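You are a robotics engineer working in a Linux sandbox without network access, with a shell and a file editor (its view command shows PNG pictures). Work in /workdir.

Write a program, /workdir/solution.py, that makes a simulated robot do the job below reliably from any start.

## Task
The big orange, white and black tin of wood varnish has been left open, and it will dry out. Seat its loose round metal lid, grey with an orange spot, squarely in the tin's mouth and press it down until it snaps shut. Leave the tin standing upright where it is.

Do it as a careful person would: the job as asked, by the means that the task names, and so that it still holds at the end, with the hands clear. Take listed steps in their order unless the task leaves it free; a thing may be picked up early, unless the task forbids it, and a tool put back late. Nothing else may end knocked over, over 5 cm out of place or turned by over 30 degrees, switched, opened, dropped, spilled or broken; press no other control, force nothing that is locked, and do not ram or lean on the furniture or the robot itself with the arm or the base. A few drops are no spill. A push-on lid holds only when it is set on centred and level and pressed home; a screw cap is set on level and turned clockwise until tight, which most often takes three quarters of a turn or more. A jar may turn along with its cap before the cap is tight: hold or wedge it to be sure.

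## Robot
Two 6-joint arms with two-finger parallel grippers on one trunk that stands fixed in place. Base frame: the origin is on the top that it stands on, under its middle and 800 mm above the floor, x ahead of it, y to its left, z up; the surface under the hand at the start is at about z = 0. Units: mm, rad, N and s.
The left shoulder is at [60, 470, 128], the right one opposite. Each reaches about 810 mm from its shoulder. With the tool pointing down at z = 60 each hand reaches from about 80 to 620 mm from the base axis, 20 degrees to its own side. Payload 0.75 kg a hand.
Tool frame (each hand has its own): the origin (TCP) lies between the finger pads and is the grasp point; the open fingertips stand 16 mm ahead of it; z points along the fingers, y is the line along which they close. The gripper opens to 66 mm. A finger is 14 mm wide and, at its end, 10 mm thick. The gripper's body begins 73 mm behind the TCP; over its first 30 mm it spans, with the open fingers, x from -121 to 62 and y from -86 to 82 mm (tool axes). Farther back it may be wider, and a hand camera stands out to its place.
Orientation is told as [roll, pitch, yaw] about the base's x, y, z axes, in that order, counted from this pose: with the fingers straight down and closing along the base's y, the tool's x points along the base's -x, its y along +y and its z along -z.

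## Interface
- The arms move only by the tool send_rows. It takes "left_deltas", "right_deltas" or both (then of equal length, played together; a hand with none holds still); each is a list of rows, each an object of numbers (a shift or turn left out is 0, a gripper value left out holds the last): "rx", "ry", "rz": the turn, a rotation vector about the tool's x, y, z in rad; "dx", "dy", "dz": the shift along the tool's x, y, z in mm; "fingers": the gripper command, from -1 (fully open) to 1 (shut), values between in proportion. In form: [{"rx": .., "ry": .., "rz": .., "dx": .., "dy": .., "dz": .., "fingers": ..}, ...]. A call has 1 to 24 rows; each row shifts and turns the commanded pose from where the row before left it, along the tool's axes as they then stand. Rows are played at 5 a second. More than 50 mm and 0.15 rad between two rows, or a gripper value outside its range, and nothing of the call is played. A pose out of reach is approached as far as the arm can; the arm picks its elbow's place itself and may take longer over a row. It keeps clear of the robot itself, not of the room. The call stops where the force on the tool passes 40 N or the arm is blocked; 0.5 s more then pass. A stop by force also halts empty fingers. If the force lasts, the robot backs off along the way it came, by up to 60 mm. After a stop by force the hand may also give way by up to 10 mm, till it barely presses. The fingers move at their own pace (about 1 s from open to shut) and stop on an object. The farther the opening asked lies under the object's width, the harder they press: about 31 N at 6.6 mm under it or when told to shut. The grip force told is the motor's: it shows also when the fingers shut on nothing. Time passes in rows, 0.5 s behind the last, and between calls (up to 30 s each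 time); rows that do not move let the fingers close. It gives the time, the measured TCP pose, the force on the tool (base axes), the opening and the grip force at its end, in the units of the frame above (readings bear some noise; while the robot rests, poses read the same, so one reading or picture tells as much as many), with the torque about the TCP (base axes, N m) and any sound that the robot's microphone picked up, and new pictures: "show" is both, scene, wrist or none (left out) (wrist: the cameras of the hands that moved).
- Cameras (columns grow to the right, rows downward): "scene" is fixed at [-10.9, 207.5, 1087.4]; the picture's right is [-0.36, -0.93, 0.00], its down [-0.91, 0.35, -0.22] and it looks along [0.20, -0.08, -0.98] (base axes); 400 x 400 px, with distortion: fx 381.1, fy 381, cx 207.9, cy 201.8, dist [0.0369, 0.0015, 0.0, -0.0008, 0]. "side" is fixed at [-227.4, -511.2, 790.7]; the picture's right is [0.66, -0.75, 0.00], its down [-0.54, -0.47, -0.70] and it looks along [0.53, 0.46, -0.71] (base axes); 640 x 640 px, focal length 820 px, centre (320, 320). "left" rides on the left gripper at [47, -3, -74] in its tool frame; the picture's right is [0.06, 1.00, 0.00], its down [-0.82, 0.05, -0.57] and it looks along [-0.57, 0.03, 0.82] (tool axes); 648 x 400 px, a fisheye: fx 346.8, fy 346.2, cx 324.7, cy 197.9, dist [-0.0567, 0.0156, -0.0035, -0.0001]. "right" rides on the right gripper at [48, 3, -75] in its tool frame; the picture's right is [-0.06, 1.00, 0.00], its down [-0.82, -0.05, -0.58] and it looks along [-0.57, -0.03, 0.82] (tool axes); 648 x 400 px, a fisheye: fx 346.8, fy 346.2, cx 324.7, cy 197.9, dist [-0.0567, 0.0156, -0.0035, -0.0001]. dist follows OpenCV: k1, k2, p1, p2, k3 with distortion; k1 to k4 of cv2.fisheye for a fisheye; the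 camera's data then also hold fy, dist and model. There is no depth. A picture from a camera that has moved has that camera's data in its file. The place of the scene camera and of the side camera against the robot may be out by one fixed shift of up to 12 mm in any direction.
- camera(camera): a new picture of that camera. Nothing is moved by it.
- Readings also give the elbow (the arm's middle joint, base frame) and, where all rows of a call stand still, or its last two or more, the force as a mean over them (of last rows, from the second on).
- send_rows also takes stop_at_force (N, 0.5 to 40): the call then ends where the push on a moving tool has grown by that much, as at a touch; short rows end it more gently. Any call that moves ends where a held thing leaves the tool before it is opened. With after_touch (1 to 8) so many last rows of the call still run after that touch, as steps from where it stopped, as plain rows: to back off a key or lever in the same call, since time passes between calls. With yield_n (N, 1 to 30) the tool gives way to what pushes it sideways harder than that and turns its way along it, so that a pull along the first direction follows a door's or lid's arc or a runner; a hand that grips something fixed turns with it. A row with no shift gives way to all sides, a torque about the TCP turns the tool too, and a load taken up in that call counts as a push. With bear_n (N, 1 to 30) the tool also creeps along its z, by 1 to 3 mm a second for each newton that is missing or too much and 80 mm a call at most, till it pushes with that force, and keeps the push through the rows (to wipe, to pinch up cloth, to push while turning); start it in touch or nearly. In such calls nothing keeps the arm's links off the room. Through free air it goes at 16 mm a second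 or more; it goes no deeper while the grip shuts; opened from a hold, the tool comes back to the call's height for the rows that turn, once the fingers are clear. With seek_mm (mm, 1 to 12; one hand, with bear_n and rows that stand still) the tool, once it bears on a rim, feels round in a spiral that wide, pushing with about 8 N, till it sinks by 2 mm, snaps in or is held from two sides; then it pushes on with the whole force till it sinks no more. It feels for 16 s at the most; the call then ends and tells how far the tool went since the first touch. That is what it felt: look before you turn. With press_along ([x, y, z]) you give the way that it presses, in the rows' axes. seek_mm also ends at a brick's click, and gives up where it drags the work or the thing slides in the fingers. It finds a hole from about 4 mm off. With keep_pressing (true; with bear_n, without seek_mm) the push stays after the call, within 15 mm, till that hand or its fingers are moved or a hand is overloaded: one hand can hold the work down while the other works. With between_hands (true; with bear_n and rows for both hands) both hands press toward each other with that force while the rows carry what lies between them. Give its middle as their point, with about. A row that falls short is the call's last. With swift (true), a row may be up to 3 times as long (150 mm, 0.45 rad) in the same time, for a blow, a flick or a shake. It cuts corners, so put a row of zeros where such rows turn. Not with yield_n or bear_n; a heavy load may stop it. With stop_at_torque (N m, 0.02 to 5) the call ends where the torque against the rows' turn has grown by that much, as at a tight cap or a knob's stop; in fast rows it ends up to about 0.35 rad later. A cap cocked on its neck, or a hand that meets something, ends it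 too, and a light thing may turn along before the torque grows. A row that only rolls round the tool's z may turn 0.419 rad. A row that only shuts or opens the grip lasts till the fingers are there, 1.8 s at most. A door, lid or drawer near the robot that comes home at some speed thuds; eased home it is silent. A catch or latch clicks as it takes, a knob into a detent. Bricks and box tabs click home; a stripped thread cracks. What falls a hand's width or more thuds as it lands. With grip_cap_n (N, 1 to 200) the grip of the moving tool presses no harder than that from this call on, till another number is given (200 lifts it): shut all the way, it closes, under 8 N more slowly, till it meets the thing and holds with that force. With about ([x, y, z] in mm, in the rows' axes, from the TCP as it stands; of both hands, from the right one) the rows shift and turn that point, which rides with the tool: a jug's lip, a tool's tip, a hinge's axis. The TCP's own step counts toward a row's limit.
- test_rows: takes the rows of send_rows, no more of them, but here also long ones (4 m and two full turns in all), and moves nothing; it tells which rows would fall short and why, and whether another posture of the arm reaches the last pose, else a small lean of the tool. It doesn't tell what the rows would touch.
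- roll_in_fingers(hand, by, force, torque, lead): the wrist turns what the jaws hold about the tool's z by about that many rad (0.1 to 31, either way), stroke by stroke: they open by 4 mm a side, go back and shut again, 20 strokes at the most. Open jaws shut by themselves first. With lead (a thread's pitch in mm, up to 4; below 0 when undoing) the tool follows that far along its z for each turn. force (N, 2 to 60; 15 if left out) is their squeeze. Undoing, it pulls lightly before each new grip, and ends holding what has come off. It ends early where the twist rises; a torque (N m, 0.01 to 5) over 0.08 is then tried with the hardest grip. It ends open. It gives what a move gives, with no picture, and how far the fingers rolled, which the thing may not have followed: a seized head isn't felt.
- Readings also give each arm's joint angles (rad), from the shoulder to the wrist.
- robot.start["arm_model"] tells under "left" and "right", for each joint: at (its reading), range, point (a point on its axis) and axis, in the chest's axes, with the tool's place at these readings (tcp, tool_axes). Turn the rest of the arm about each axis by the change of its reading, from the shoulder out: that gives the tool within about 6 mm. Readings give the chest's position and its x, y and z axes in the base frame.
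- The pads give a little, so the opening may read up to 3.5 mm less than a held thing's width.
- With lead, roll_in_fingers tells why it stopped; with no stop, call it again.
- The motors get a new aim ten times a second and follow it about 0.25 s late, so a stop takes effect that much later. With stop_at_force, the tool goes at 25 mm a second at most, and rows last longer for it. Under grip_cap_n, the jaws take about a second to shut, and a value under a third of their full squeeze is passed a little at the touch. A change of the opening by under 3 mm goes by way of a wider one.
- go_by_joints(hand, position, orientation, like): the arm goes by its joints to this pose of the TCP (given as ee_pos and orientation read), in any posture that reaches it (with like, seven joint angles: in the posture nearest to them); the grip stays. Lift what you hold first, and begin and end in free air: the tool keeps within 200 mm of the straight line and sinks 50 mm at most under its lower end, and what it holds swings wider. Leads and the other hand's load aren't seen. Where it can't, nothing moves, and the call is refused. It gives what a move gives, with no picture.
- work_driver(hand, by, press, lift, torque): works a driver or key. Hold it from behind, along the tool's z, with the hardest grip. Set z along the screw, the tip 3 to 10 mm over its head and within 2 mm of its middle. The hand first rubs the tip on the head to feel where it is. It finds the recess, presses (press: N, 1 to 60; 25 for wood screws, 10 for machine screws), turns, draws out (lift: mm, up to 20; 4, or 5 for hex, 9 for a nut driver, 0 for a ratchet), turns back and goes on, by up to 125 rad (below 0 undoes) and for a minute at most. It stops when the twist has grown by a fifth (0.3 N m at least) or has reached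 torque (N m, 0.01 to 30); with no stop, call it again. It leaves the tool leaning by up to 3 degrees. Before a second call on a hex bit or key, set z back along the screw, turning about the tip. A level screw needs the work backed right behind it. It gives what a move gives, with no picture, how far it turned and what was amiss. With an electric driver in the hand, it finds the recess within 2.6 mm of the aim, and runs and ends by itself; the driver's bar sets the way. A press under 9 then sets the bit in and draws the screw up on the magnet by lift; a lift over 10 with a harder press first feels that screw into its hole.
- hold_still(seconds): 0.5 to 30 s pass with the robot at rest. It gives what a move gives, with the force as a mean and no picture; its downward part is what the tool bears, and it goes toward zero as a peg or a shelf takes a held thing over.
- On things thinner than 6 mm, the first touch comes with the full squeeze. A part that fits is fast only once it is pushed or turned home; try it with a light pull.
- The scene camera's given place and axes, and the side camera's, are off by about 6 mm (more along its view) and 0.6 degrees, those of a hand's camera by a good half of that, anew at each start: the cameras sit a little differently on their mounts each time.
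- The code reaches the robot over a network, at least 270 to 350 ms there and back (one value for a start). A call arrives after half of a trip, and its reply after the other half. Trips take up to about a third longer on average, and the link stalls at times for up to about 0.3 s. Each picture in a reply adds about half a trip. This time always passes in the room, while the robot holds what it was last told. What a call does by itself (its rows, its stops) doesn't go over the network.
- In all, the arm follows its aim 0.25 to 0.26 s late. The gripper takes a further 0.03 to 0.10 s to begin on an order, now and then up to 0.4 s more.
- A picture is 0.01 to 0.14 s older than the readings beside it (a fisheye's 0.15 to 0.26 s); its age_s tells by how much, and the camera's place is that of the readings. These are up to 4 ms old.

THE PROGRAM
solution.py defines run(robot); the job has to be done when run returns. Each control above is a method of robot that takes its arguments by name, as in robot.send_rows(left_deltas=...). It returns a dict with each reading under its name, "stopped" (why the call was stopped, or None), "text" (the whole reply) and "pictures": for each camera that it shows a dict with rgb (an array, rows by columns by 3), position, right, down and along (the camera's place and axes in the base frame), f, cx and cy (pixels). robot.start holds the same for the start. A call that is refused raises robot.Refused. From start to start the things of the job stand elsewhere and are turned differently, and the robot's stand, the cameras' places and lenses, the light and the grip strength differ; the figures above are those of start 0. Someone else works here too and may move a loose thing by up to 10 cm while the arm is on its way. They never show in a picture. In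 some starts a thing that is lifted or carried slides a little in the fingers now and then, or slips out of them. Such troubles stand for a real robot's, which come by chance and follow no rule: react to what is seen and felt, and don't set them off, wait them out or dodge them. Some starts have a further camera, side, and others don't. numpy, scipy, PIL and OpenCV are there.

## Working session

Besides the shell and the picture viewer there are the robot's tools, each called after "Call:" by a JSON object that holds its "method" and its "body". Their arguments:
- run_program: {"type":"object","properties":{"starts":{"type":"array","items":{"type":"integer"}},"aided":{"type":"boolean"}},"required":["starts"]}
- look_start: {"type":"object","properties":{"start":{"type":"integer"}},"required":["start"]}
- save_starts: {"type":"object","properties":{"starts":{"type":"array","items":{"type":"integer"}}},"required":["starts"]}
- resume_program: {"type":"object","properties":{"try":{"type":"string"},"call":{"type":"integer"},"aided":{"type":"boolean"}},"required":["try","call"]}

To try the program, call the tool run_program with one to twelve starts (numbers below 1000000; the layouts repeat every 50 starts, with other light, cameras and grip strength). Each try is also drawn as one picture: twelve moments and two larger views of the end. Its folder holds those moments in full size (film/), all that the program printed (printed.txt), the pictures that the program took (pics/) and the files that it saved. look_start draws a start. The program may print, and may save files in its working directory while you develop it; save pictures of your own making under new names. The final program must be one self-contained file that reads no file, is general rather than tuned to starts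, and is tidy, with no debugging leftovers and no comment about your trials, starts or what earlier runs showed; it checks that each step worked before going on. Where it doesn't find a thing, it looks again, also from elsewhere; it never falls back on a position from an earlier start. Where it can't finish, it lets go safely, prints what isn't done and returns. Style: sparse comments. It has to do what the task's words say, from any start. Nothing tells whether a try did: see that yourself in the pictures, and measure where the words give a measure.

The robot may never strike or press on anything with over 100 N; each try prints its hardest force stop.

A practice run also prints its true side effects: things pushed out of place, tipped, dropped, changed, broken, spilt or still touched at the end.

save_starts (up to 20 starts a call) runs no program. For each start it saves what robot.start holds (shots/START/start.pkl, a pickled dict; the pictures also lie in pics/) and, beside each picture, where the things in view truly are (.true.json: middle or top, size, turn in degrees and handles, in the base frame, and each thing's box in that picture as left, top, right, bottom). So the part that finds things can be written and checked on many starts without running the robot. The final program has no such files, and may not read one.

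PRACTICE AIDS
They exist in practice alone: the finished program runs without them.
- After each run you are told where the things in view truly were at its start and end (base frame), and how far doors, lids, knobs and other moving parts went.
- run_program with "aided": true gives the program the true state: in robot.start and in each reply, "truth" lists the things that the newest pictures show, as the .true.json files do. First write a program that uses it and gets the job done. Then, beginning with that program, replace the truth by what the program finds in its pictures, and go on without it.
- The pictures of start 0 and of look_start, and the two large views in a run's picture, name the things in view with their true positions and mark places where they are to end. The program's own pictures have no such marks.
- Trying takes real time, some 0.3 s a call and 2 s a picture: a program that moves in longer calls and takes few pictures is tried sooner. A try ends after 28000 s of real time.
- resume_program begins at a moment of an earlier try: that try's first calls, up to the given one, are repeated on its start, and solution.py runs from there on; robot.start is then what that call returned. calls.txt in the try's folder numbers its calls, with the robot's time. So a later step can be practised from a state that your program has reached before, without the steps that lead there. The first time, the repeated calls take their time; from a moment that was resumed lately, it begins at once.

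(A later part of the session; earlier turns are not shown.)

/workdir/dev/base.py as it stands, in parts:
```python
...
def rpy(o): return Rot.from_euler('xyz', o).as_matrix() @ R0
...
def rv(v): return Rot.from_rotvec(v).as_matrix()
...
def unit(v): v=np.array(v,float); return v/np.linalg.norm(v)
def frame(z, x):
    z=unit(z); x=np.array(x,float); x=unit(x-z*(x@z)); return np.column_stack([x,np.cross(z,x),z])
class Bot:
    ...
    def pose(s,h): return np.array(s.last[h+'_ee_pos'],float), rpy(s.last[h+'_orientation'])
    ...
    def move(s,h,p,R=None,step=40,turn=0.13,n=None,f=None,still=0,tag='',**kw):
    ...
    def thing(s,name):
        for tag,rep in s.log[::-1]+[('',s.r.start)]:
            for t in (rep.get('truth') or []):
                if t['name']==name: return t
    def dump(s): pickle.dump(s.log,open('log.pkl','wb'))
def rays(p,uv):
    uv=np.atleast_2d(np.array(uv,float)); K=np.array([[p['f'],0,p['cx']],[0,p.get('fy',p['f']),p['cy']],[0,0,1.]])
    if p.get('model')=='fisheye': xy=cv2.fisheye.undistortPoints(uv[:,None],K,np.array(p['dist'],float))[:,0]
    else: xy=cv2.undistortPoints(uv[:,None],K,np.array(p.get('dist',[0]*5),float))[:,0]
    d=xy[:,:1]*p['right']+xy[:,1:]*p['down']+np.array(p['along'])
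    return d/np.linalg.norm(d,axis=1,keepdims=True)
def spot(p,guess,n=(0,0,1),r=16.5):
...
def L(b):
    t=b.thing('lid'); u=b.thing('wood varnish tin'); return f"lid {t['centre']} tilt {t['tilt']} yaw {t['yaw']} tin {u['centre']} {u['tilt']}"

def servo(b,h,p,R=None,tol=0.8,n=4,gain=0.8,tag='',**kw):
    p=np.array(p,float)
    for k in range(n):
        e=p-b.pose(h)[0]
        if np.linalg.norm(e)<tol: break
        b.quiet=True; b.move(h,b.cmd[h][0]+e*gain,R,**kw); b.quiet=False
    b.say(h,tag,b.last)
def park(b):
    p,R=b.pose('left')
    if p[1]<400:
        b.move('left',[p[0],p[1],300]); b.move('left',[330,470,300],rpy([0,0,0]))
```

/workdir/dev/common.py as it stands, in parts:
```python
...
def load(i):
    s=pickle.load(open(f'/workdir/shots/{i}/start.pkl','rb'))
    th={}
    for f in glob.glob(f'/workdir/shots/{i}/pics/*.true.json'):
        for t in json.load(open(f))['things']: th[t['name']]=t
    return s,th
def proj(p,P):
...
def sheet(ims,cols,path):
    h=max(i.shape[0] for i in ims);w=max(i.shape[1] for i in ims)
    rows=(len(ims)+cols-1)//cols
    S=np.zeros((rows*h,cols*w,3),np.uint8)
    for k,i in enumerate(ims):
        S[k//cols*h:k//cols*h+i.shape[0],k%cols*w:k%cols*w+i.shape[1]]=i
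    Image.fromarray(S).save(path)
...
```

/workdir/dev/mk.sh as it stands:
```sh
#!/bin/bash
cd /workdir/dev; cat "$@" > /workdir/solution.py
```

View /workdir/dev/v.png

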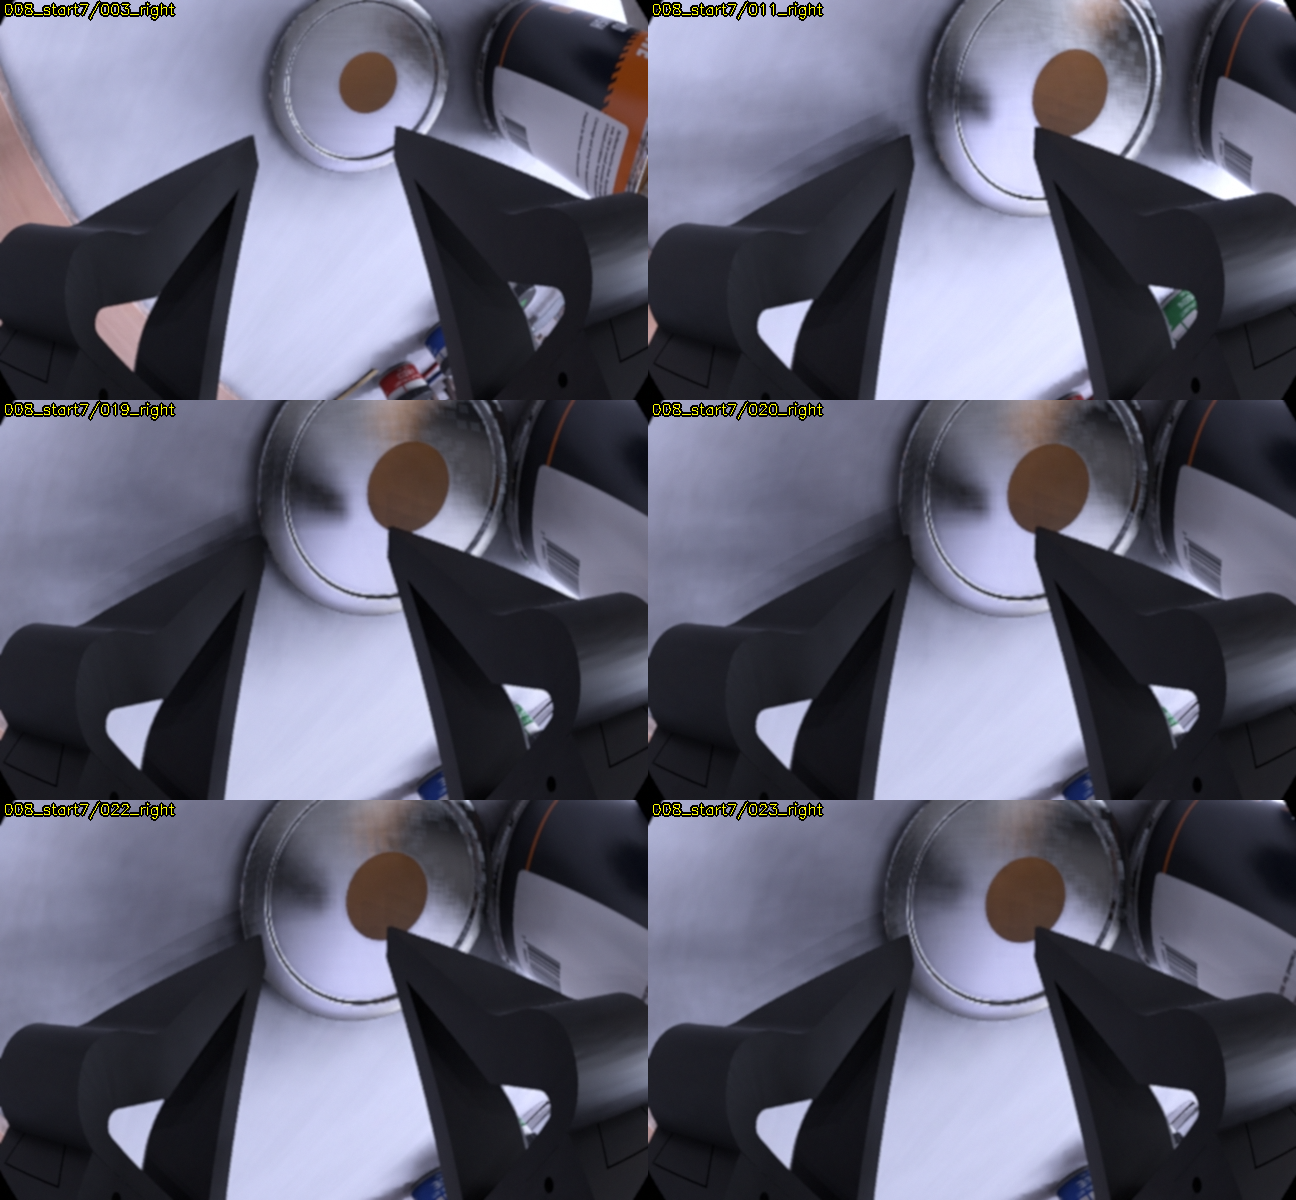

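```bash
cd /workdir; cat > dev/fit.py <<'E'
from scipy.optimize import least_squares
def project(p,P):
    P=np.atleast_2d(np.array(P,float))-np.array(p['position'])
    x,y,z=P@np.array(p['right']),P@np.array(p['down']),P@np.array(p['along'])
    d=p.get('dist')
    if p.get('model')=='fisheye':
        r=np.hypot(x,y)+1e-9;t=np.arctan2(r,z)
        td=t*(1+d[0]*t**2+d[1]*t**4+d[2]*t**6+d[3]*t**8)
        u,v=x/r*td,y/r*td
    else:
        u,v=x/z,y/z
        if d is not None:
            r2=u*u+v*v;k=1+d[0]*r2+d[1]*r2**2+d[4]*r2**3
            u,v=u*k+2*d[2]*u*v+d[3]*(r2+2*u*u),v*k+d[2]*(r2+2*v*v)+2*d[3]*u*v
    return np.stack([p['f']*u+p['cx'],p.get('fy',p['f'])*v+p['cy']],1)
def samp(im,uv):
    uv=uv.astype(np.float32)
    return cv2.remap(im,uv[...,0],uv[...,1],cv2.INTER_LINEAR,borderMode=cv2.BORDER_REPLICATE)
def fit_circles(p,model,c,n,widths=(10,6,4,3,2),tilt_sd=0.05,M=120,draw=None):
    rgb=cv2.GaussianBlur(p['rgb'].astype(np.float32),(0,0),0.7)
    lum=np.log(rgb.mean(2)+15); org=(rgb[...,0]-rgb[...,2])/(rgb.sum(2)+30)
    dark=cv2.dilate((rgb.mean(2)<38).astype(np.float32),np.ones((7,7)))
    F=frame(n,[1,.1,.2]); a=np.linspace(0,2*np.pi,M,endpoint=False)
    x=np.r_[c,0,0]
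    def pts(x,r,h,da=0):
        G=F@rv([x[3],x[4],0]); return project(p,x[:3]+np.stack([r*np.cos(a+da),r*np.sin(a+da),h+0*a],1)@G.T)
    H,W=lum.shape
    for w in widths:
        obs=[]
        for r,h,kind in model:
            uv=pts(x,r,h); t=pts(x,r,h,.01)-uv; t/=np.linalg.norm(t,axis=1,keepdims=True); nn=np.c_[t[:,1],-t[:,0]]
            nn*=np.sign(((pts(x,r+1,h)-uv)*nn).sum(1))[:,None]
            s=np.arange(-w-1,w+1.01,.25); Q=uv[:,None]+nn[:,None]*s[None,:,None]
            v=samp(org if kind=='spot' else lum,Q); g=v[:,:-8]-v[:,8:]
            if kind!='spot': g=np.abs(g)
            sc=g*np.exp(-.5*(s[4:-4]/w)**2); k=sc.argmax(1); o=s[4:-4][k]; gm=g[np.arange(M),k]
            q=uv+nn*o[:,None]
            ok=(gm>(0.03 if kind=='spot' else 0.06))&(q[:,0]>3)&(q[:,0]<W-4)&(q[:,1]>3)&(q[:,1]<H-4)&(samp(dark,q[None])[0]<.5)
            obs.append((q,nn,ok,2. if kind=='spot' else 1.))
        def res(x):
            return np.concatenate([(((pts(x,r,h)-q)*nn).sum(1)*wt)[ok] for (r,h,_),(q,nn,ok,wt) in zip(model,obs)]+[x[3:]/tilt_sd])
        x=least_squares(res,x,loss='cauchy',f_scale=max(.7,w/4),x_scale=[1,1,1,.01,.01]).x
    if draw is not None:
        for (r,h,_),(q,nn,ok,wt) in zip(model,obs):
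            for u in pts(x,r,h)[ok]: draw[int(round(np.clip(u[1],0,H-1))),int(round(np.clip(u[0],0,W-1)))]=(0,255,0)
    e=res(x)[:-2]
    return x[:3],(F@rv([x[3],x[4],0]))[:,2],np.median(np.abs(e)),[int(o[2].sum()) for o in obs]
E
cat > dev/t1.py <<'E'
from common import *
exec(open('base.py').read()); exec(open('fit.py').read())
np.set_printoptions(precision=2)
for run,c in [('005_start10',[200,-155,4]),('005_start6',[200,-105,121]),('008_start7',[200,-305,4])]:
  log=pickle.load(open(f'../runs/{run}/log.pkl','rb'))
  for tag,rep in log:
    p=rep.get('pictures',{}).get('right')
    if p is None: continue
    t=[t for t in rep['truth'] if t['name']=='lid']
    if not t: continue
    c=np.array(t[0]['centre'])+[0,0,2]
    s=spot(p,c)
    if s is None: continue
    s1,n1,e1,k1=fit_circles(p,[(16.5,0,'spot')],s,[0,0,1],tilt_sd=.2)
    s2,n2,e2,k2=fit_circles(p,[(50,0,'edge')],s1,n1,tilt_sd=.2,widths=(5,4,3,2))
    C=p['position']
    print(run,p['f'],'d %.0f'%np.linalg.norm(c-C),'spot',s1-c,np.degrees(n1[:2]),'%.2f'%e1,k1,'edge',s2-c,np.degrees(n2[:2]),'%.2f'%e2,k2,'ratio %.3f %.3f'%(np.linalg.norm(s1-C)/np.linalg.norm(c-C),np.linalg.norm(s2-C)/np.linalg.norm(c-C)))
E
cd dev; python3 t1.py
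```

```text
005_start10 346.8 d 354 spot [ -7.13  22.84 -13.52] [-0.54 -1.92] 0.04 [120] edge [-6.76 24.37 -9.88] [ 0.96 -0.58] 0.22 [97] ratio 1.013 1.002
005_start10 346.8 d 145 spot [-1.85  8.51 -2.58] [-3.14 -2.53] 0.07 [120] edge [-2.36  8.78 -0.04] [-1.68 -1.26] 0.26 [110] ratio 1.024 1.007
005_start10 346.8 d 134 spot [-1.37  7.49 -1.43] [-1.76 -2.85] 0.05 [120] edge [-2.13  6.47  1.54] [-0.97 -2.64] 0.23 [92] ratio 1.020 0.998
005_start10 346.8 d 153 spot [-0.09  7.04 -0.37] [-0.93 -2.12] 0.06 [120] edge [-2.92  5.32  3.12] [-1.26 -2.57] 0.21 [117] ratio 1.019 0.987
005_start10 346.8 d 107 spot [-3.14  8.16 -1.48] [ 1.73 -0.95] 0.12 [36] edge [-3.3   7.31 -0.48] [-0.7  -3.53] 0.22 [68] ratio 1.017 1.007
005_start6 346.8 d 216 spot [ 9.16 -6.49 -2.18] [-2.62  2.66] 0.04 [120] edge [ 9.62 -6.97 -7.88] [-4.4   4.79] 0.22 [85] ratio 1.021 1.048
005_start6 346.8 d 113 spot [ 5.83 -3.99 -6.3 ] [-1.83  2.25] 0.03 [120] edge [ 5.65 -3.56 -4.99] [-1.35  2.53] 0.22 [93] ratio 1.052 1.042
005_start6 346.8 d 153 spot [ 7.09 -3.36 -7.6 ] [-1.11  2.34] 0.04 [120] edge [ 6.63 -3.68 -6.16] [-1.37  1.7 ] 0.23 [111] ratio 1.040 1.031
008_start7 346.8 d 331 spot [ -6.06  12.79 -23.85] [ 3.27 -0.11] 0.06 [91] edge [ -5.13  12.49 -23.88] [1.66 1.91] 0.06 [71] ratio 1.065 1.065
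008_start7 346.8 d 168 spot [  1.67   6.89 -12.63] [-1.67  1.04] 0.05 [120] edge [ 0.66  0.08 -3.45] [-5.03  6.34] 0.58 [86] ratio 1.085 1.018
008_start7 346.8 d 117 spot [ 0.75  4.93 -8.51] [-1.48  0.55] 0.06 [110] edge [ 1.89  2.56 -8.4 ] [-3.53  0.74] 0.19 [65] ratio 1.082 1.067
008_start7 346.8 d 116 spot [ 0.38  5.28 -8.54] [-1.23  0.58] 0.03 [101] edge [ 2.26  4.28 -9.07] [-2.4   1.35] 0.27 [66] ratio 1.085 1.082
008_start7 346.8 d 114 spot [ 0.61  4.21 -8.51] [-1.21  0.47] 0.10 [102] edge [-0.32  1.6  -8.  ] [-5.92  0.83] 0.25 [59] ratio 1.081 1.064
008_start7 346.8 d 113 spot [ 0.36  5.36 -8.  ] [-0.92  0.23] 0.06 [102] edge [-3.74 -1.86 -0.39] [-6.14  5.23] 0.28 [50] ratio 1.084 0.996
008_start7 346.8 d 113 spot [ 0.25  4.57 -7.92] [-1.05  0.61] 0.15 [102] edge [  0.82   5.1  -12.93] [-7.26 -3.11] 0.27 [61] ratio 1.079 1.117
008_start7 346.8 d 112 spot [ 0.44  5.16 -7.76] [-1.32  0.78] 0.05 [103] edge [  0.65   4.86 -12.33] [-8.42 -3.31] 0.34 [56] ratio 1.082 1.113
008_start7 346.8 d 112 spot [ 0.38  4.9  -7.46] [-1.23  0.7 ] 0.05 [104] edge [ 1.64  3.99 -7.95] [-2.39  1.74] 0.26 [49] ratio 1.079 1.077
008_start7 346.8 d 111 spot [ 0.65  5.35 -7.46] [-0.95  0.4 ] 0.04 [106] edge [ 2.14  4.56 -8.14] [-2.54  1.16] 0.16 [50] ratio 1.081 1.081
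008_start7 346.8 d 113 spot [-0.28  4.56 -7.16] [-0.91  0.8 ] 0.03 [107] edge [ -0.77   4.02 -11.29] [-9.45 -2.66] 0.29 [53] ratio 1.075 1.102
008_start7 346.8 d 116 spot [ 0.8   4.83 -6.86] [-1.17  0.77] 0.03 [108] edge [  0.13   3.77 -10.54] [-9.82 -2.23] 0.36 [58] ratio 1.072 1.093
008_start7 346.8 d 120 spot [ 1.24  4.74 -6.49] [-1.15  1.04] 0.08 [109] edge [ 0.16  3.63 -8.88] [-7.99 -0.81] 0.28 [52] ratio 1.066 1.078
008_start7 346.8 d 124 spot [ 1.41  5.28 -7.22] [-1.09  0.79] 0.05 [116] edge [-0.54  3.31 -7.49] [-8.26  0.86] 0.35 [55] ratio 1.072 1.066
008_start7 346.8 d 129 spot [ 1.07  5.34 -6.32] [-1.18  0.9 ] 0.04 [120] edge [-1.84 -0.63  6.55] [ 0.36 12.52] 0.46 [47] ratio 1.063 0.954
008_start7 346.8 d 133 spot [ 1.36  5.33 -7.61] [-0.9   0.46] 0.01 [120] edge [-8.26 -6.46 30.39] [ 9.29 21.12] 0.55 [39] ratio 1.069 0.781
008_start7 346.8 d 140 spot [ 2.18  6.09 -7.  ] [-1.2   0.27] 0.05 [120] edge [ 0.61  3.31 -1.08] [-6.78  7.86] 0.48 [56] ratio 1.064 1.017
008_start7 346.8 d 146 spot [ 2.14  5.33 -7.77] [-1.12 -0.64] 0.05 [120] edge [1.28 4.23 0.33] [-0.34  2.87] 0.19 [55] ratio 1.064 1.009
008_start7 346.8 d 152 spot [ 2.09  5.54 -7.79] [-1.19 -1.79] 0.03 [120] edge [0.44 4.54 2.46] [-0.14  4.82] 0.24 [43] ratio 1.061 0.995
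008_start7 346.8 d 157 spot [ 1.95  5.15 -7.59] [-1.58 -3.45] 0.06 [120] edge [ 1.3   4.88 -0.97] [-0.56  1.55] 0.21 [52] ratio 1.056 1.016
```

```bash
cd /workdir/dev; cat > t2.py <<'E'
from common import *
exec(open('base.py').read())
ims=[]
for i in [0,1,2,3,4,5,6,7,10,12]:
    s,th=load(i); p=s['pictures']['right']
    T=np.array(s['right_ee_pos']); R=rpy(s['right_orientation'])
    print(i,R.T@(p['position']-T),np.round(R.T@p['along'],4).tolist(),np.round(R.T@p['right'],4).tolist(),p['f'],p['cx'],p['cy'],s['right_opening'])
    im=p['rgb']; g=np.clip((im/255.)**.5*255,0,255).astype(np.uint8)
    big=cv2.resize(g,None,fx=4,fy=4,interpolation=cv2.INTER_CUBIC)
    for y in(-33,33):
        for x in (-4,0,4):
            for z in (16,6):
                u=proj(p,T+R@[x,y,z])[0]*4+1.5; cv2.circle(big,tuple(u.astype(int)),2,(0,255,0) if z==16 else (255,0,0),-1)
    ims.append(np.hstack([big[440:800,760:960],big[440:800,1700:1900]]))
sheet(ims,4,'v.png')
E
python3 t2.py
```

```text
0 [ 47.2   2.4 -73. ] [-0.5752, -0.0314, 0.8174] [-0.0585, 0.9983, -0.0027] 346.8 324.7 197.9 66.1
1 [ 47.3   2.9 -73. ] [-0.5734, -0.0346, 0.8186] [-0.0576, 0.9984, 0.0017] 346.8 324.7 197.9 65.9
2 [ 48.2   3.4 -73.3] [-0.5745, -0.0345, 0.8178] [-0.0616, 0.9981, -0.001] 346.8 324.7 197.9 66.1
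3 [ 47.8   3.6 -73.2] [-0.5739, -0.0363, 0.8181] [-0.061, 0.9981, 0.0015] 346.8 324.7 197.9 65.7
4 [ 47.4   3.3 -73.4] [-0.575, -0.0353, 0.8174] [-0.0601, 0.9982, 0.0008] 346.8 324.7 197.9 66.0
5 [ 48.2   2.2 -73.1] [-0.5737, -0.0348, 0.8183] [-0.0606, 0.9981, -0.0002] 346.8 324.7 197.9 65.9
6 [ 47.8   2.2 -72.6] [-0.5748, -0.0335, 0.8176] [-0.0605, 0.9981, -0.0017] 346.8 324.7 197.9 66.1
7 [ 47.6   3.6 -73. ] [-0.5747, -0.0356, 0.8176] [-0.0606, 0.9982, 0.0008] 346.8 324.7 197.9 65.8
10 [ 47.3   2.3 -73.5] [-0.5743, -0.0346, 0.818] [-0.0602, 0.9982, -0.0] 346.8 324.7 197.9 65.9
12 [ 48.4   3.7 -72.9] [-0.5733, -0.034, 0.8186] [-0.0602, 0.9982, -0.0006] 346.8 324.7 197.9 66.0
```

View /workdir/dev/v.png

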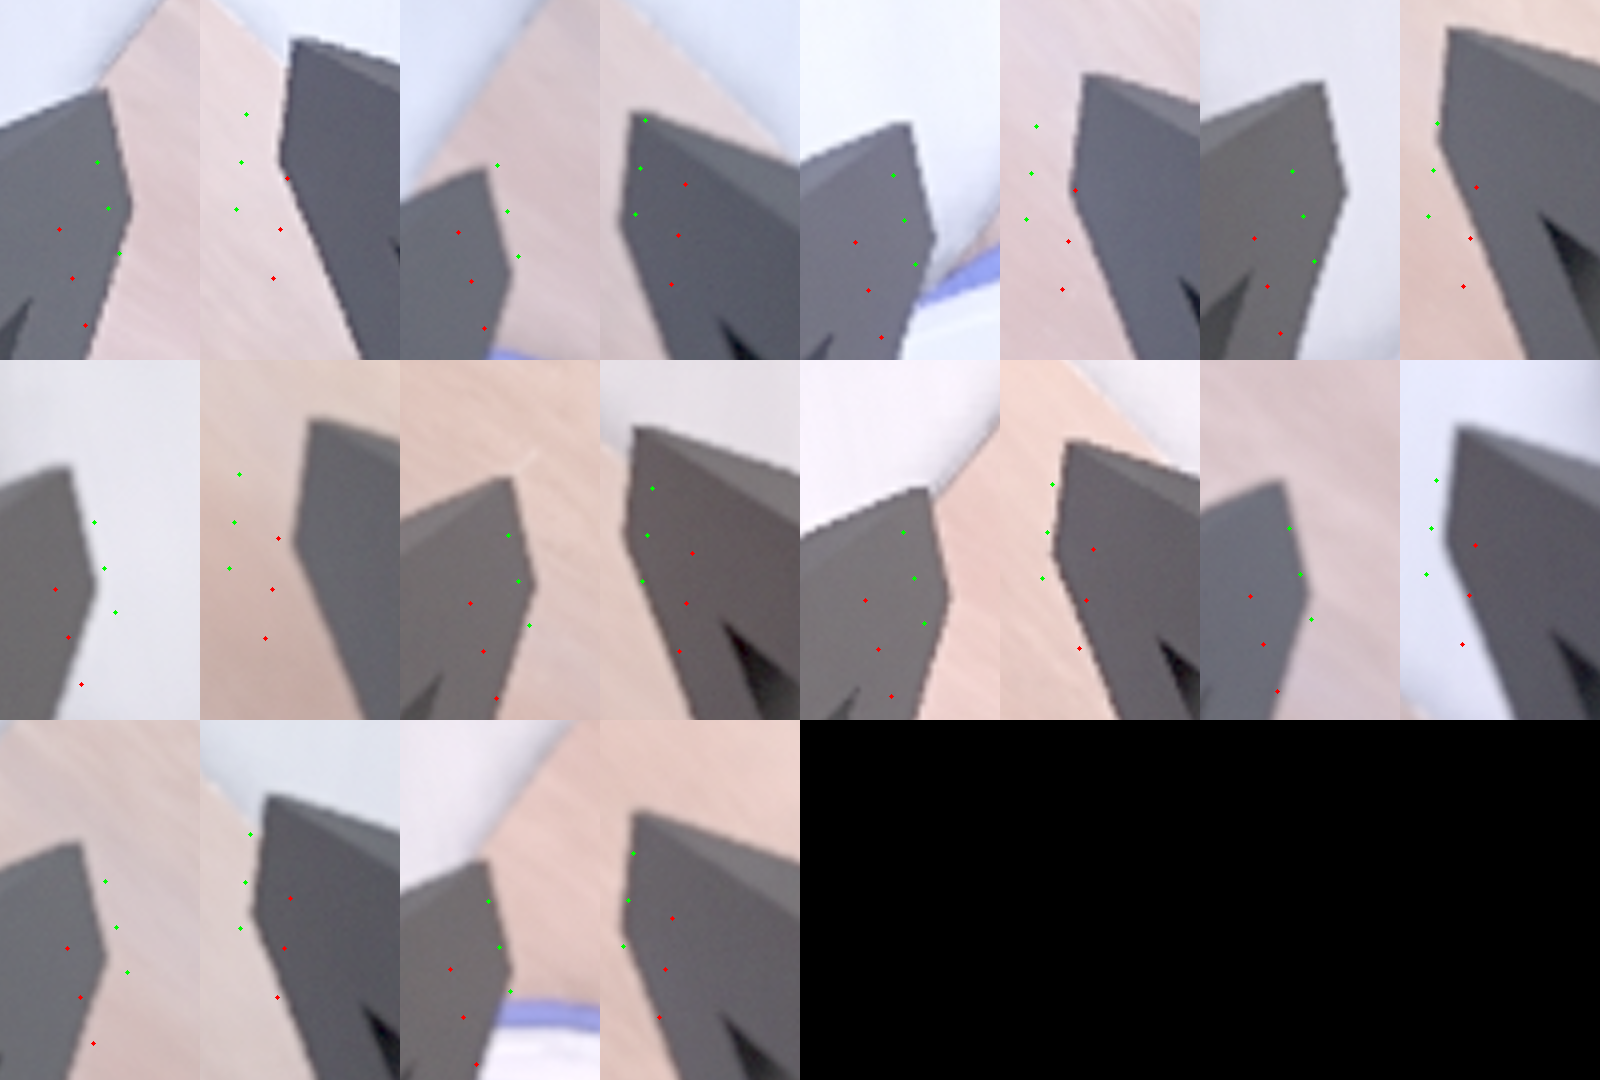

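```bash
cd /workdir/dev; cat > t3.py <<'E'
from common import *
exec(open('base.py').read()); exec(open('fit.py').read())
np.set_printoptions(precision=2)
def corners(p,sgn,T,R,w):
    g=cv2.GaussianBlur(np.log(p['rgb'].astype(np.float32).mean(2)+10),(0,0),0.7)
    A,B=project(p,T+np.array([[8.5,sgn*w/2,16],[-1.5,sgn*w/2,16]])@R.T)
    O,I=project(p,T+np.array([[8.5,sgn*(w/2+3.2),13],[-2.5,sgn*w/2,4]])@R.T)
    segs=[(O+(O-A)*.3,A),(A,B),(B,I)]
    t=np.linspace(.2,.9,12)[:,None]
    P=[];N=[]
    for a,b in segs:
        d=unit(b-a); n=np.array([d[1],-d[0]])*(-sgn); P.append(a+(b-a)*t); N.append(n)
    best=(-9,)
    dx,dy=np.meshgrid(np.arange(-22,23.),np.arange(-25,26.)); D=np.c_[dx.ravel(),dy.ravel()]
    sc=0
    for q,n in zip(P,N):
        Q=D[:,None]+q[None]
        sc=sc+np.clip(samp(g,Q+n*2)-samp(g,Q-n*2),-1,.6).mean(1)
    d=D[sc.argmax()]
    lines=[]
    for q,n in zip(P,N):
        s=np.arange(-4,4.01,.25); v=samp(g,(q+d)[:,None]+n*s[None,:,None]); v=np.exp(v); gr=np.clip(v[:,4:]-v[:,:-4],0,None)**3
        o=(gr*s[2:-2]).sum(1)/(gr.sum(1)+1e-9); e=q+d+n*o[:,None]
        vx,vy,x0,y0=cv2.fitLine(e.astype(np.float32),cv2.DIST_HUBER,0,.01,.01).ravel()
        lines.append(np.cross([x0,y0,1],[x0+vx,y0+vy,1]))
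    X=[np.cross(lines[0],lines[1]),np.cross(lines[1],lines[2])]
    return np.array([x[:2]/x[2] for x in X]),sc.max(),lines
for h in('right','left'):
  out=[];ang=[]
  for i in range(60):
    s,th=load(i); p=s['pictures'][h]
    T=np.array(s[h+'_ee_pos']); R=rpy(s[h+'_orientation'])
    (l,sl,ll),(r,sr,lr)=corners(p,-1,T,R,66),corners(p,1,T,R,66)
    if min(sl,sr)<1.2: continue
    C=R.T@(p['position']-T); row=[]
    for k in range(2):
        d=rays(p,[l[k],r[k]])@R
        t=np.linalg.lstsq(np.c_[-d[0],d[1]],[0,66,0],rcond=None)[0]
        row+=[C+(d[0]*t[0]+d[1]*t[1])/2]
    out.append(np.r_[row[0],row[1],l.ravel(),r.ravel(),C]); ang.append([np.degrees(np.arctan(-x[0]/x[1])) for x in ll+lr])
  out=np.array(out); print(h,len(out)); print(np.median(out,0)); print(out.mean(0)); print(out.std(0)); print(np.median(out[:,:3]-out[:,3:6],0),np.median(ang,0))
E
python3 t3.py
```

```text
right 59
[  8.77  -0.37  17.17  -1.54  -0.44  17.32 212.5  137.15 219.35 167.29 436.79 124.44 433.32 155.26  47.81   2.88 -72.99]
[  8.85   0.01  17.    -1.51  -0.06  17.16 211.93 136.98 218.77 166.74 436.38 124.34 433.05 155.03  47.88   2.84 -72.99]
[2.76 2.07 3.46 2.83 2.07 3.44 6.97 6.52 6.68 6.21 7.99 6.93 7.59 6.53 0.59 0.64 0.3 ]
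[10.32  0.08 -0.17] [-20.35  77.08 -72.33  13.9  -83.72  68.33]
left 46
[  8.22  -0.73  16.77  -1.79  -0.67  17.12 212.5  125.16 215.62 155.37 435.   137.29 428.57 165.99  48.14  -2.72 -74.48]
[  8.49  -0.61  16.52  -1.84  -0.63  16.73 212.06 124.22 215.15 155.01 434.31 137.12 427.41 165.87  47.98  -2.77 -74.45]
[2.96 2.33 3.7  3.06 2.37 3.72 8.06 6.56 7.61 6.16 7.65 6.82 7.62 6.43 0.76 0.7  0.22]
[10.33 -0.03 -0.14] [-14.92  84.1  -68.3   20.64 -76.94  72.27]
```

```bash
cd /workdir/dev
python3 - <<'E'
s=open('t3.py').read()
c=s[s.index('def corners'):s.index("for h in('right'")]
c+='''
def calib(p,T,R,w):
    (l,sl,_),(r,sr,_)=corners(p,-1,T,R,w),corners(p,1,T,R,w)
    d=rays(p,np.r_[l,r])@R; X=np.array([[8.7,-w/2,17],[-1.6,-w/2,17],[8.7,w/2,17],[-1.6,w/2,17]])
    A=np.eye(3)-d[:,:,None]*d[:,None,:]
    C=np.linalg.solve(A.sum(0),np.einsum('nij,nj->i',A,X))
    return C-R.T@(p['position']-T),min(sl,sr)
def fixed(rep,h,delta):
    p=dict(rep['pictures'][h]); p['position']=p['position']+rpy(rep[h+'_orientation'])@delta; return p
def lidfit(p,guess,n=(0,0,1)):
    s=spot(p,guess,n,r=16)
    if s is None: return None,None
    s,n,e,k=fit_circles(p,[(16,0,'spot')],s,n,tilt_sd=.2,widths=(4,2,2)); return s,n
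'''
open('fit.py','a').write(c)
E
cat > t4.py <<'E'
from common import *
exec(open('base.py').read()); exec(open('fit.py').read())
np.set_printoptions(precision=1)
for run,st in [('008_start7',7),('006_start6',6)]:
  s0,_=load(st); h='right'
  delta,q=calib(s0['pictures'][h],np.array(s0[h+'_ee_pos']),rpy(s0[h+'_orientation']),66); print(delta,q)
  log=pickle.load(open(f'../runs/{run}/log.pkl','rb'))
  for tag,rep in log[:24]:
    if 'right' not in rep.get('pictures',{}): continue
    p=fixed(rep,h,delta)
    t=[t for t in rep['truth'] if t['name']=='lid']
    c=np.array(t[0]['centre'])+[0,0,2]
    s,n=lidfit(p,c)
    if s is None: continue
    T=np.array(rep[h+'_ee_pos']); R=rpy(rep[h+'_orientation']); w=rep[h+'_opening']
    o=[]
    for x in(8.7,-1.6):
        v=T+R@[x,-w/2,17]-s; o+=[v@n,np.linalg.norm(v-n*(v@n))]
    print(tag,'off',s-c,'tilt',np.degrees(n[:2]),'A corners h,r',np.array(o))
E
python3 t4.py
```

```text
[-0.3 -0.8  1.4] 1.8
 off [ -6.3  13.1 -16. ] tilt [2.1 1.6] A corners h,r [252.2   9.5 252.5  19.4]
 off [ 2.3  4.2 -9.6] tilt [-1.5  1. ] A corners h,r [59.8 68.7 59.9 67.8]
touch off [ 1.5  2.7 -7.4] tilt [-1.4  0.5] A corners h,r [ 3.8 56.9  4.  58. ]
push 8 off [ 1.1  3.  -7.2] tilt [-1.2  0.7] A corners h,r [ 3.5 57.2  3.7 58.5]
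push 16 off [ 1.3  2.2 -7.5] tilt [-1.1  0.3] A corners h,r [ 4.6 51.4  4.7 52.9]
push 24 off [ 1.   3.3 -6.9] tilt [-0.9  0.2] A corners h,r [ 3.8 51.6  4.  53.1]
push 32 off [ 0.8  2.7 -7.1] tilt [-1.   0.4] A corners h,r [ 3.7 51.8  4.  53.2]
push 38 off [ 1.   3.3 -6.9] tilt [-1.1  0.6] A corners h,r [ 3.5 51.1  3.7 52.6]
push 41 off [ 1.1  2.8 -6.3] tilt [-1.3  0.7] A corners h,r [ 2.8 51.   3.1 52.7]
push 44 off [ 1.4  3.3 -6.2] tilt [-0.9  0.4] A corners h,r [ 3.2 50.9  3.5 52.8]
arc 3 off [ 0.4  2.6 -6. ] tilt [-1.   0.7] A corners h,r [ 4.6 48.4  4.8 50.2]
arc 6 off [ 1.3  2.8 -5.5] tilt [-1.1  0.7] A corners h,r [ 8.6 45.5  8.6 46.6]
arc 9 off [ 1.7  2.6 -4.9] tilt [-1.1  1.1] A corners h,r [12.6 44.3 12.7 44.8]
arc 12 off [ 1.8  3.2 -5.4] tilt [-1.1  0.9] A corners h,r [18.  43.  18.  43.6]
arc 16 off [ 1.5  3.3 -4.5] tilt [-1.1  0.7] A corners h,r [24.8 41.2 24.8 41.8]
arc 20 off [ 1.7  3.4 -5.6] tilt [-1.   0.2] A corners h,r [32.3 38.8 32.2 39.4]
arc 25 off [ 2.4  4.2 -4.6] tilt [-1.1  0.2] A corners h,r [40.8 34.2 40.8 35. ]
arc 30 off [ 2.3  3.6 -5.1] tilt [-1.2 -0.8] A corners h,r [49.  28.1 48.9 29.5]
[ 2.2 -1.6 -2.3] 1.8
 off [ 4.8 -6.2  0.9] tilt [-1.7  3.1] A corners h,r [24.4 38.8 23.9 32.9]
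 off [-0.5 -3.   1.6] tilt [-1.4  3.3] A corners h,r [28.5 34.2 28.1 36.9]
press 10 off [  727945.    190113.3 -1112613.9] tilt [-0. -0.] A corners h,r [1112612.2  752359.9 1112612.3  752352.9]
 off [ 6.  -8.  12.8] tilt [-3.9  3.6] A corners h,r [61.6  3.4 60.9  8.4]
numpy/_core/fromnumeric.py:3860: RuntimeWarning: Mean of empty slice.
  return _methods._mean(a, axis=axis, dtype=dtype,
numpy/_core/_methods.py:144: RuntimeWarning: invalid value encountered in scalar divide
  ret = ret.dtype.type(ret / rcount)
```

```bash
cd /workdir/dev; cat > t5.py <<'E'
from common import *
exec(open('base.py').read()); exec(open('fit.py').read())
np.set_printoptions(precision=1)
rs=[]
for i in range(60):
    s,th=load(i); l=th.get('lid')
    if l is None or l['tilt']!=0: continue
    for cam in ('side','scene'):
        if cam not in s['pictures']: continue
        p=s['pictures'][cam]; c=np.array(l['centre'])+[0,0,1]
        g=spot(p,c,r=16)
        if g is None: continue
        x,n,e,k=fit_circles(p,[(16,0,'spot')],g,[0,0,1],tilt_sd=.002,widths=(3,2,2))
        if k[0]>115: rs.append((cam=='side',16*np.linalg.norm(c-p['position'])/np.linalg.norm(x-p['position'])))
rs=np.array(rs); np.set_printoptions(precision=2)
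for k in(0,1): r=rs[rs[:,0]==k,1]; print(k,len(r),np.median(r),r.std())
np.set_printoptions(precision=1)
s0,_=load(6); h='right'
delta,q=calib(s0['pictures'][h],np.array(s0[h+'_ee_pos']),rpy(s0[h+'_orientation']),66)
log=pickle.load(open(f'../runs/006_start6/log.pkl','rb'))
for tag,rep in log[2:]:
    if 'right' not in rep.get('pictures',{}): continue
    p=fixed(rep,h,delta); t=[t for t in rep['truth'] if t['name']=='lid']; c=np.array(t[0]['centre'])+[4,-6,2]
    T=np.array(rep[h+'_ee_pos']); R=rpy(rep[h+'_orientation']); w=rep[h+'_opening']
    if 'push' in tag or 'press' in tag:
        s,n,e,k=fit_circles(p,[(16,0,'spot')],c,[-.025,.055,1],tilt_sd=.01,widths=(25,15,8,4,2,2))
        o=[]
        for sg in(-1,1):
            v=T+R@[8.7,sg*w/2,17]-s; o+=[v@n,np.linalg.norm(v-n*(v@n))]
        print(tag,k,'%.2f'%e,np.array(o),np.degrees(n[:2]))
E
python3 t5.py 2>&1 | grep -v Warn
```

```text
0 12 17.055682125044186 0.4348735930765541
1 16 16.33363932823987 0.704924621238563
push 90 [61] 0.05 [-14.7  50.  -12.4  50.4] [-1.4  3.1]
push 80 [62] 0.02 [-15.3  49.6 -13.1  49.7] [-1.4  3.1]
push 70 [62] 0.03 [-16.4  49.7 -14.4  50. ] [-1.4  3.1]
push 60 [62] 0.05 [-17.1  49.8 -15.   49.9] [-1.4  3.1]
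push 55 [62] 0.02 [-16.7  49.9 -14.4  49.9] [-1.4  3.1]
push 51 [62] 0.01 [-15.9  49.8 -13.6  49.9] [-1.4  3.1]
push 48 [62] 0.03 [-16.5  50.1 -14.2  49.9] [-1.4  3.1]
push 45 [62] 0.03 [-15.8  49.9 -13.5  50.1] [-1.4  3.2]
push 42 [61] 0.03 [-15.8  49.5 -13.5  49.8] [-1.4  3.1]
push 39 [62] 0.03 [-15.9  49.8 -13.9  49.9] [-1.4  3.1]
press 5 [69] 0.04 [-1.4  6.  -1.4  6. ] [-1.3  3.1]
press 10 [68] 0.05 [-1.  6. -1.  6.] [-1.3  3.2]
press 20 [71] 0.07 [-0.3  5.1 -0.3  5.1] [-1.   3.2]
press 30 [68] 0.04 [-1.4  6.5 -1.4  6.5] [-1.4  3.1]
```

```bash
cd /workdir/dev; sed -i 's|org=(rgb\[...,0\]-rgb\[...,2\])/(rgb.sum(2)+30)|org=(rgb[...,0]-rgb[...,2])/300|' fit.py; python3 t5.py 2>&1 | grep -v Warn | sed -n '1,4p;13,16p'; python3 t4.py 2>&1 | sed -n '3,12p'
```

```text
0 12 16.038588521202197 0.14881558707096645
1 16 16.159409259009724 0.1641665797511918
push 90 [61] 0.03 [-13.9  50.1 -11.6  50.4] [-1.4  3.1]
push 80 [61] 0.01 [-14.6  49.8 -12.5  49.8] [-1.4  3.1]
press 5 [67] 0.03 [-0.2  6.6 -0.2  6.6] [-1.5  2.9]
press 10 [68] 0.04 [0.4 6.7 0.4 6.7] [-1.3  3.3]
press 20 [69] 0.03 [1.  5.8 1.  5.8] [-1.3  3.1]
press 30 [67] 0.04 [-0.4  7.  -0.4  7. ] [-1.5  2.9]
numpy/_core/_methods.py:144: RuntimeWarning: invalid value encountered in scalar divide
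  ret = ret.dtype.type(ret / rcount)
[-0.3 -0.8  1.4] 1.8
 off [ -6.4  13.2 -14.4] tilt [3.4 0.6] A corners h,r [250.8   3.1 251.3  13.3]
 off [ 2.6  2.4 -6.5] tilt [-1.1 -0. ] A corners h,r [58.1 65.8 58.1 65.1]
touch off [ 1.6  1.8 -6.3] tilt [-1.  -0.2] A corners h,r [ 3.5 56.   3.7 57.2]
push 8 off [ 1.3  1.8 -5.8] tilt [-1.3  0.2] A corners h,r [ 2.4 56.2  2.6 57.6]
push 16 off [ 1.4  1.2 -6.2] tilt [-1.1 -0.3] A corners h,r [ 3.7 50.5  3.8 52.2]
push 24 off [ 1.1  2.4 -5.8] tilt [-0.9 -0.3] A corners h,r [ 3.  50.9  3.1 52.5]
push 32 off [ 0.9  1.9 -6.1] tilt [-1.1 -0.2] A corners h,r [ 3.1 51.1  3.3 52.7]
```

```bash
cd /workdir/dev; sed -i 's/s=spot(p,guess,n,r=16)/s=spot(p,guess,n,r=16.1)/; s/\[(16,0,.spot.)\],s,n,tilt_sd=.2/[(16.1,0,"spot")],s,n,tilt_sd=.2/' fit.py
cat > e6.py <<'E'
def run(robot):
    b=Bot(robot); h='right'; b.quiet=True; park(b); Z=np.array([0,0,1.])
    s0=robot.start
    delta,q=calib(s0['pictures'][h],*b.pose(h),66); print(delta,q)
    tin=np.array(b.thing('wood varnish tin')['centre'])
    b.move(h,[tin[0]+100,tin[1]-50,260],rpy([0,0,0]),show='wrist')
    c=np.array(b.thing('lid')['centre'])+[0,0,2]
    u=tin-c; u[2]=0; D=np.linalg.norm(u); u/=D; v=np.cross(Z,u)
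    for al,be,w in [(0,0,0),(10,0,0),(20,0,0),(30,0,0),(40,0,0),(10,0,40),(20,0,40),(40,0,40),(0,20,0),(0,-20,0)]:
        al=np.radians(al)
        z=u*np.sin(al)-Z*np.cos(al); n=u*np.cos(al)+Z*np.sin(al)
        R=frame(z,np.cross(n,z))@rv([0,np.radians(be),0]); tip=np.array([3.5,-w/2,17])
        a=c-u*70-v*(20 if be>0 else -25 if be<0 else 0)
        b.move(h,a+Z*40-R@tip,R,f=1-2*w/66,still=4)
        b.move(h,a+Z*14-R@tip,R,step=10)
        b.move(h,b.cmd[h][0]-Z*36,step=2,stop_at_force=5)
        rep=b.move(h,b.cmd[h][0]-Z*4,show='wrist',still=2)
        s,nn=lidfit(fixed(rep,h,delta),c); T,Rm=b.pose(h); w=rep[h+'_opening']
        if s is None: print('none'); continue
        print(f'al {np.degrees(al):.0f} be {be} w {w}','true lean',np.degrees(np.arcsin(Rm.T@nn))[:2],'h',np.array([(T+Rm@[x,-w/2,17]-s)@nn for x in(8.7,-1.6)]),'read z %.1f'%(T+Rm@[3.5,-w/2,17])[2],rep[h+'_ft_force'][2])
        b.move(h,b.cmd[h][0]+Z*40)
    b.dump()
E
./mk.sh base.py fit.py e6.py
```

```text
(no output)
```

Call:
{"method": "run_program", "body": {"starts": [3], "aided": true}}

```text
start 3: the program ran to its end; ended at 99 s after 47 calls; force stops 0; side effects: none; picture: runs/009_start3/film.png
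truly, at the start (base frame, mm): wood varnish tin middle [96.0, -159.0, 59.0], turned -33.0 degrees; plywood offcut middle [410.0, 495.0, 5.0], turned -145.0 degrees; model table middle [310.0, 325.0, 51.0], turned 172.0 degrees; plywood offcut middle [385.0, 550.0, 5.0], turned 160.0 degrees; paint mixing cup middle [260.0, 435.0, 23.0], turned 180.0 degrees; beeswax block middle [275.0, 540.0, 11.0], turned -85.0 degrees; battery charger middle [520.0, 550.0, 14.0], turned -90.0 degrees; model stool middle [480.0, 290.0, 38.0], turned -168.0 degrees; sanding block middle [425.0, 660.0, 15.0], turned -176.0 degrees; sponge middle [275.0, 655.0, 16.0]; battery charger plug middle [628.0, 665.0, 78.0], turned -90.0 degrees; charging lead middle [603.0, 310.0, 2.0]; blue art brush middle [430.0, 205.0, 5.0], turned -3.0 degrees; rinsing glass middle [265.0, 205.0, 46.0], turned 180.0 degrees; small wooden chair middle [627.0, -531.0, 165.0], turned 174.0 degrees; red art brush middle [425.0, 165.0, 5.0], turned 3.0 degrees
truly, at the end (base frame, mm): wood varnish tin middle [96.0, -159.0, 59.0], turned -33.0 degrees; lid middle [216.0, -155.0, 2.0], turned 179.0 degrees; plywood offcut middle [410.0, 495.0, 5.0], turned -145.0 degrees; model table middle [310.0, 325.0, 51.0], turned 172.0 degrees; plywood offcut middle [385.0, 550.0, 5.0], turned 160.0 degrees; paint mixing cup middle [260.0, 435.0, 23.0], turned 180.0 degrees; beeswax block middle [275.0, 540.0, 11.0], turned -85.0 degrees; battery charger middle [520.0, 550.0, 14.0], turned -90.0 degrees; model stool middle [480.0, 290.0, 38.0], turned -168.0 degrees; red wrist wire middle [540.0, -106.0, 48.0]; sanding block middle [425.0, 660.0, 15.0], turned -176.0 degrees; teach arm hand middle [549.0, -101.0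, 38.0], turned to 0.0 degrees (shut 0.0, open 110.0); pot of green paint middle [270.0, 95.0, 24.0], turned 180.0 degrees; lid of the green paint middle [270.0, 95.0, 45.0], turned 180.0 degrees; pot of blue paint middle [350.0, 95.0, 24.0], turned 180.0 degrees; lid of the blue paint middle [350.0, 95.0, 45.0], turned 180.0 degrees
truly, parts that move: teach arm hand turns from 0 (shut) to 110 (open) degrees: 0 at the start, 0 to 0 on the way, 0 at the end; teach arm fore link turns from 0 (shut) to 100 (open) degrees: 0 at the start, 0 to 0 on the way, 0 at the end
[-0.7 -2.  -4.9] 1.8
al 0 be 0 w 0.0 true lean [ 1.5 -2.4] h [-0.8 -1. ] read z 0.5 5.8
al 10 be 0 w 0.0 true lean [1.9 7.6] h [ 0.2 -0.1] read z 2.9 2.3
al 20 be 0 w 0.0 true lean [ 2.  17.6] h [1.7 1.4] read z 5.5 3.6
al 30 be 0 w 0.0 true lean [ 2.2 27.8] h [2.7 2.3] read z 8.0 2.7
al 40 be 0 w 0.0 true lean [ 2.4 37.9] h [4.2 3.8] read z 10.6 3.6
none
none
none
al 0 be 20 w 0.0 true lean [21.5 -2.6] h [ 2.9 -0.9] read z 3.9 4.5
none
```

```bash
cd /workdir/dev
cat > e7.py <<'E'
def run(robot):
    b=Bot(robot); h='right'; b.quiet=True; park(b); Z=np.array([0,0,1.])
    s0=robot.start
    delta,q=calib(s0['pictures'][h],*b.pose(h),66); print(delta,q)
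    tin=np.array(b.thing('wood varnish tin')['centre'])
    b.move(h,[tin[0]+100,tin[1]-50,260],rpy([0,0,0]),show='wrist')
    c=np.array(b.thing('lid')['centre'])+[0,0,1]
    u=tin-c; u[2]=0; D=np.linalg.norm(u); u/=D; v=np.cross(Z,u)
    w=45; tip=np.array([3.5,-w/2,17])
    def RR(al,N=Z):
        uu=unit(u-N*(u@N)); al=np.radians(al); z=uu*np.sin(al)-N*np.cos(al); n=uu*np.cos(al)+N*np.sin(al)
        return frame(z,np.cross(n,z))
    R=RR(7); a=c-u*64
    b.move(h,a+Z*130-R@tip,R,f=1-2*w/66)
    rep=b.move(h,a+Z*35-R@tip,R,still=2,show='wrist')
    s,N=lidfit(fixed(rep,h,delta),c); print(s-c,np.degrees(N[:2]))
    dR=b.cmd[h][1]@b.pose(h)[1].T
    R=RR(7,N); a=s-u*62
    servo(b,h,a+Z*14-R@tip,dR@R,n=2)
    b.move(h,b.cmd[h][0]-Z*36,step=2,stop_at_force=5)
    def rep_(tag):
        T,Rm=b.pose(h); A=T+Rm@tip
        print(tag,L(b),'A',np.array([(A-s)@u,(A-s)@v,A[2]-s[2]]),'F',np.array([np.array(b.last[h+'_ft_force'])@u,b.last[h+'_ft_force'][2]]),'lean %.1f'%np.degrees(np.arcsin(Rm[:,1]@N)),b.last['stopped'] or '')
    b.move(h,b.cmd[h][0]-Z*2,show='wrist'); rep_('touch')
    p0=b.cmd[h][0]; gap=D-105+10
    for k in [gap-8,gap,gap+3,gap+6,gap+9]:
        b.move(h,p0+u*k,step=3,show='wrist'); rep_(f'push {k:.0f}')
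    p0=b.cmd[h][0]
    for t in np.radians([2,4,6,8,10,13,16,20,25,30,35]):
        b.move(h,p0+u*(105*(1-np.cos(t))+t*10)+Z*105*np.sin(t),step=2,show='wrist'); rep_(f'arc {np.degrees(t):.0f}')
    b.dump()
E
./mk.sh base.py fit.py e7.py
```

```text
(no output)
```

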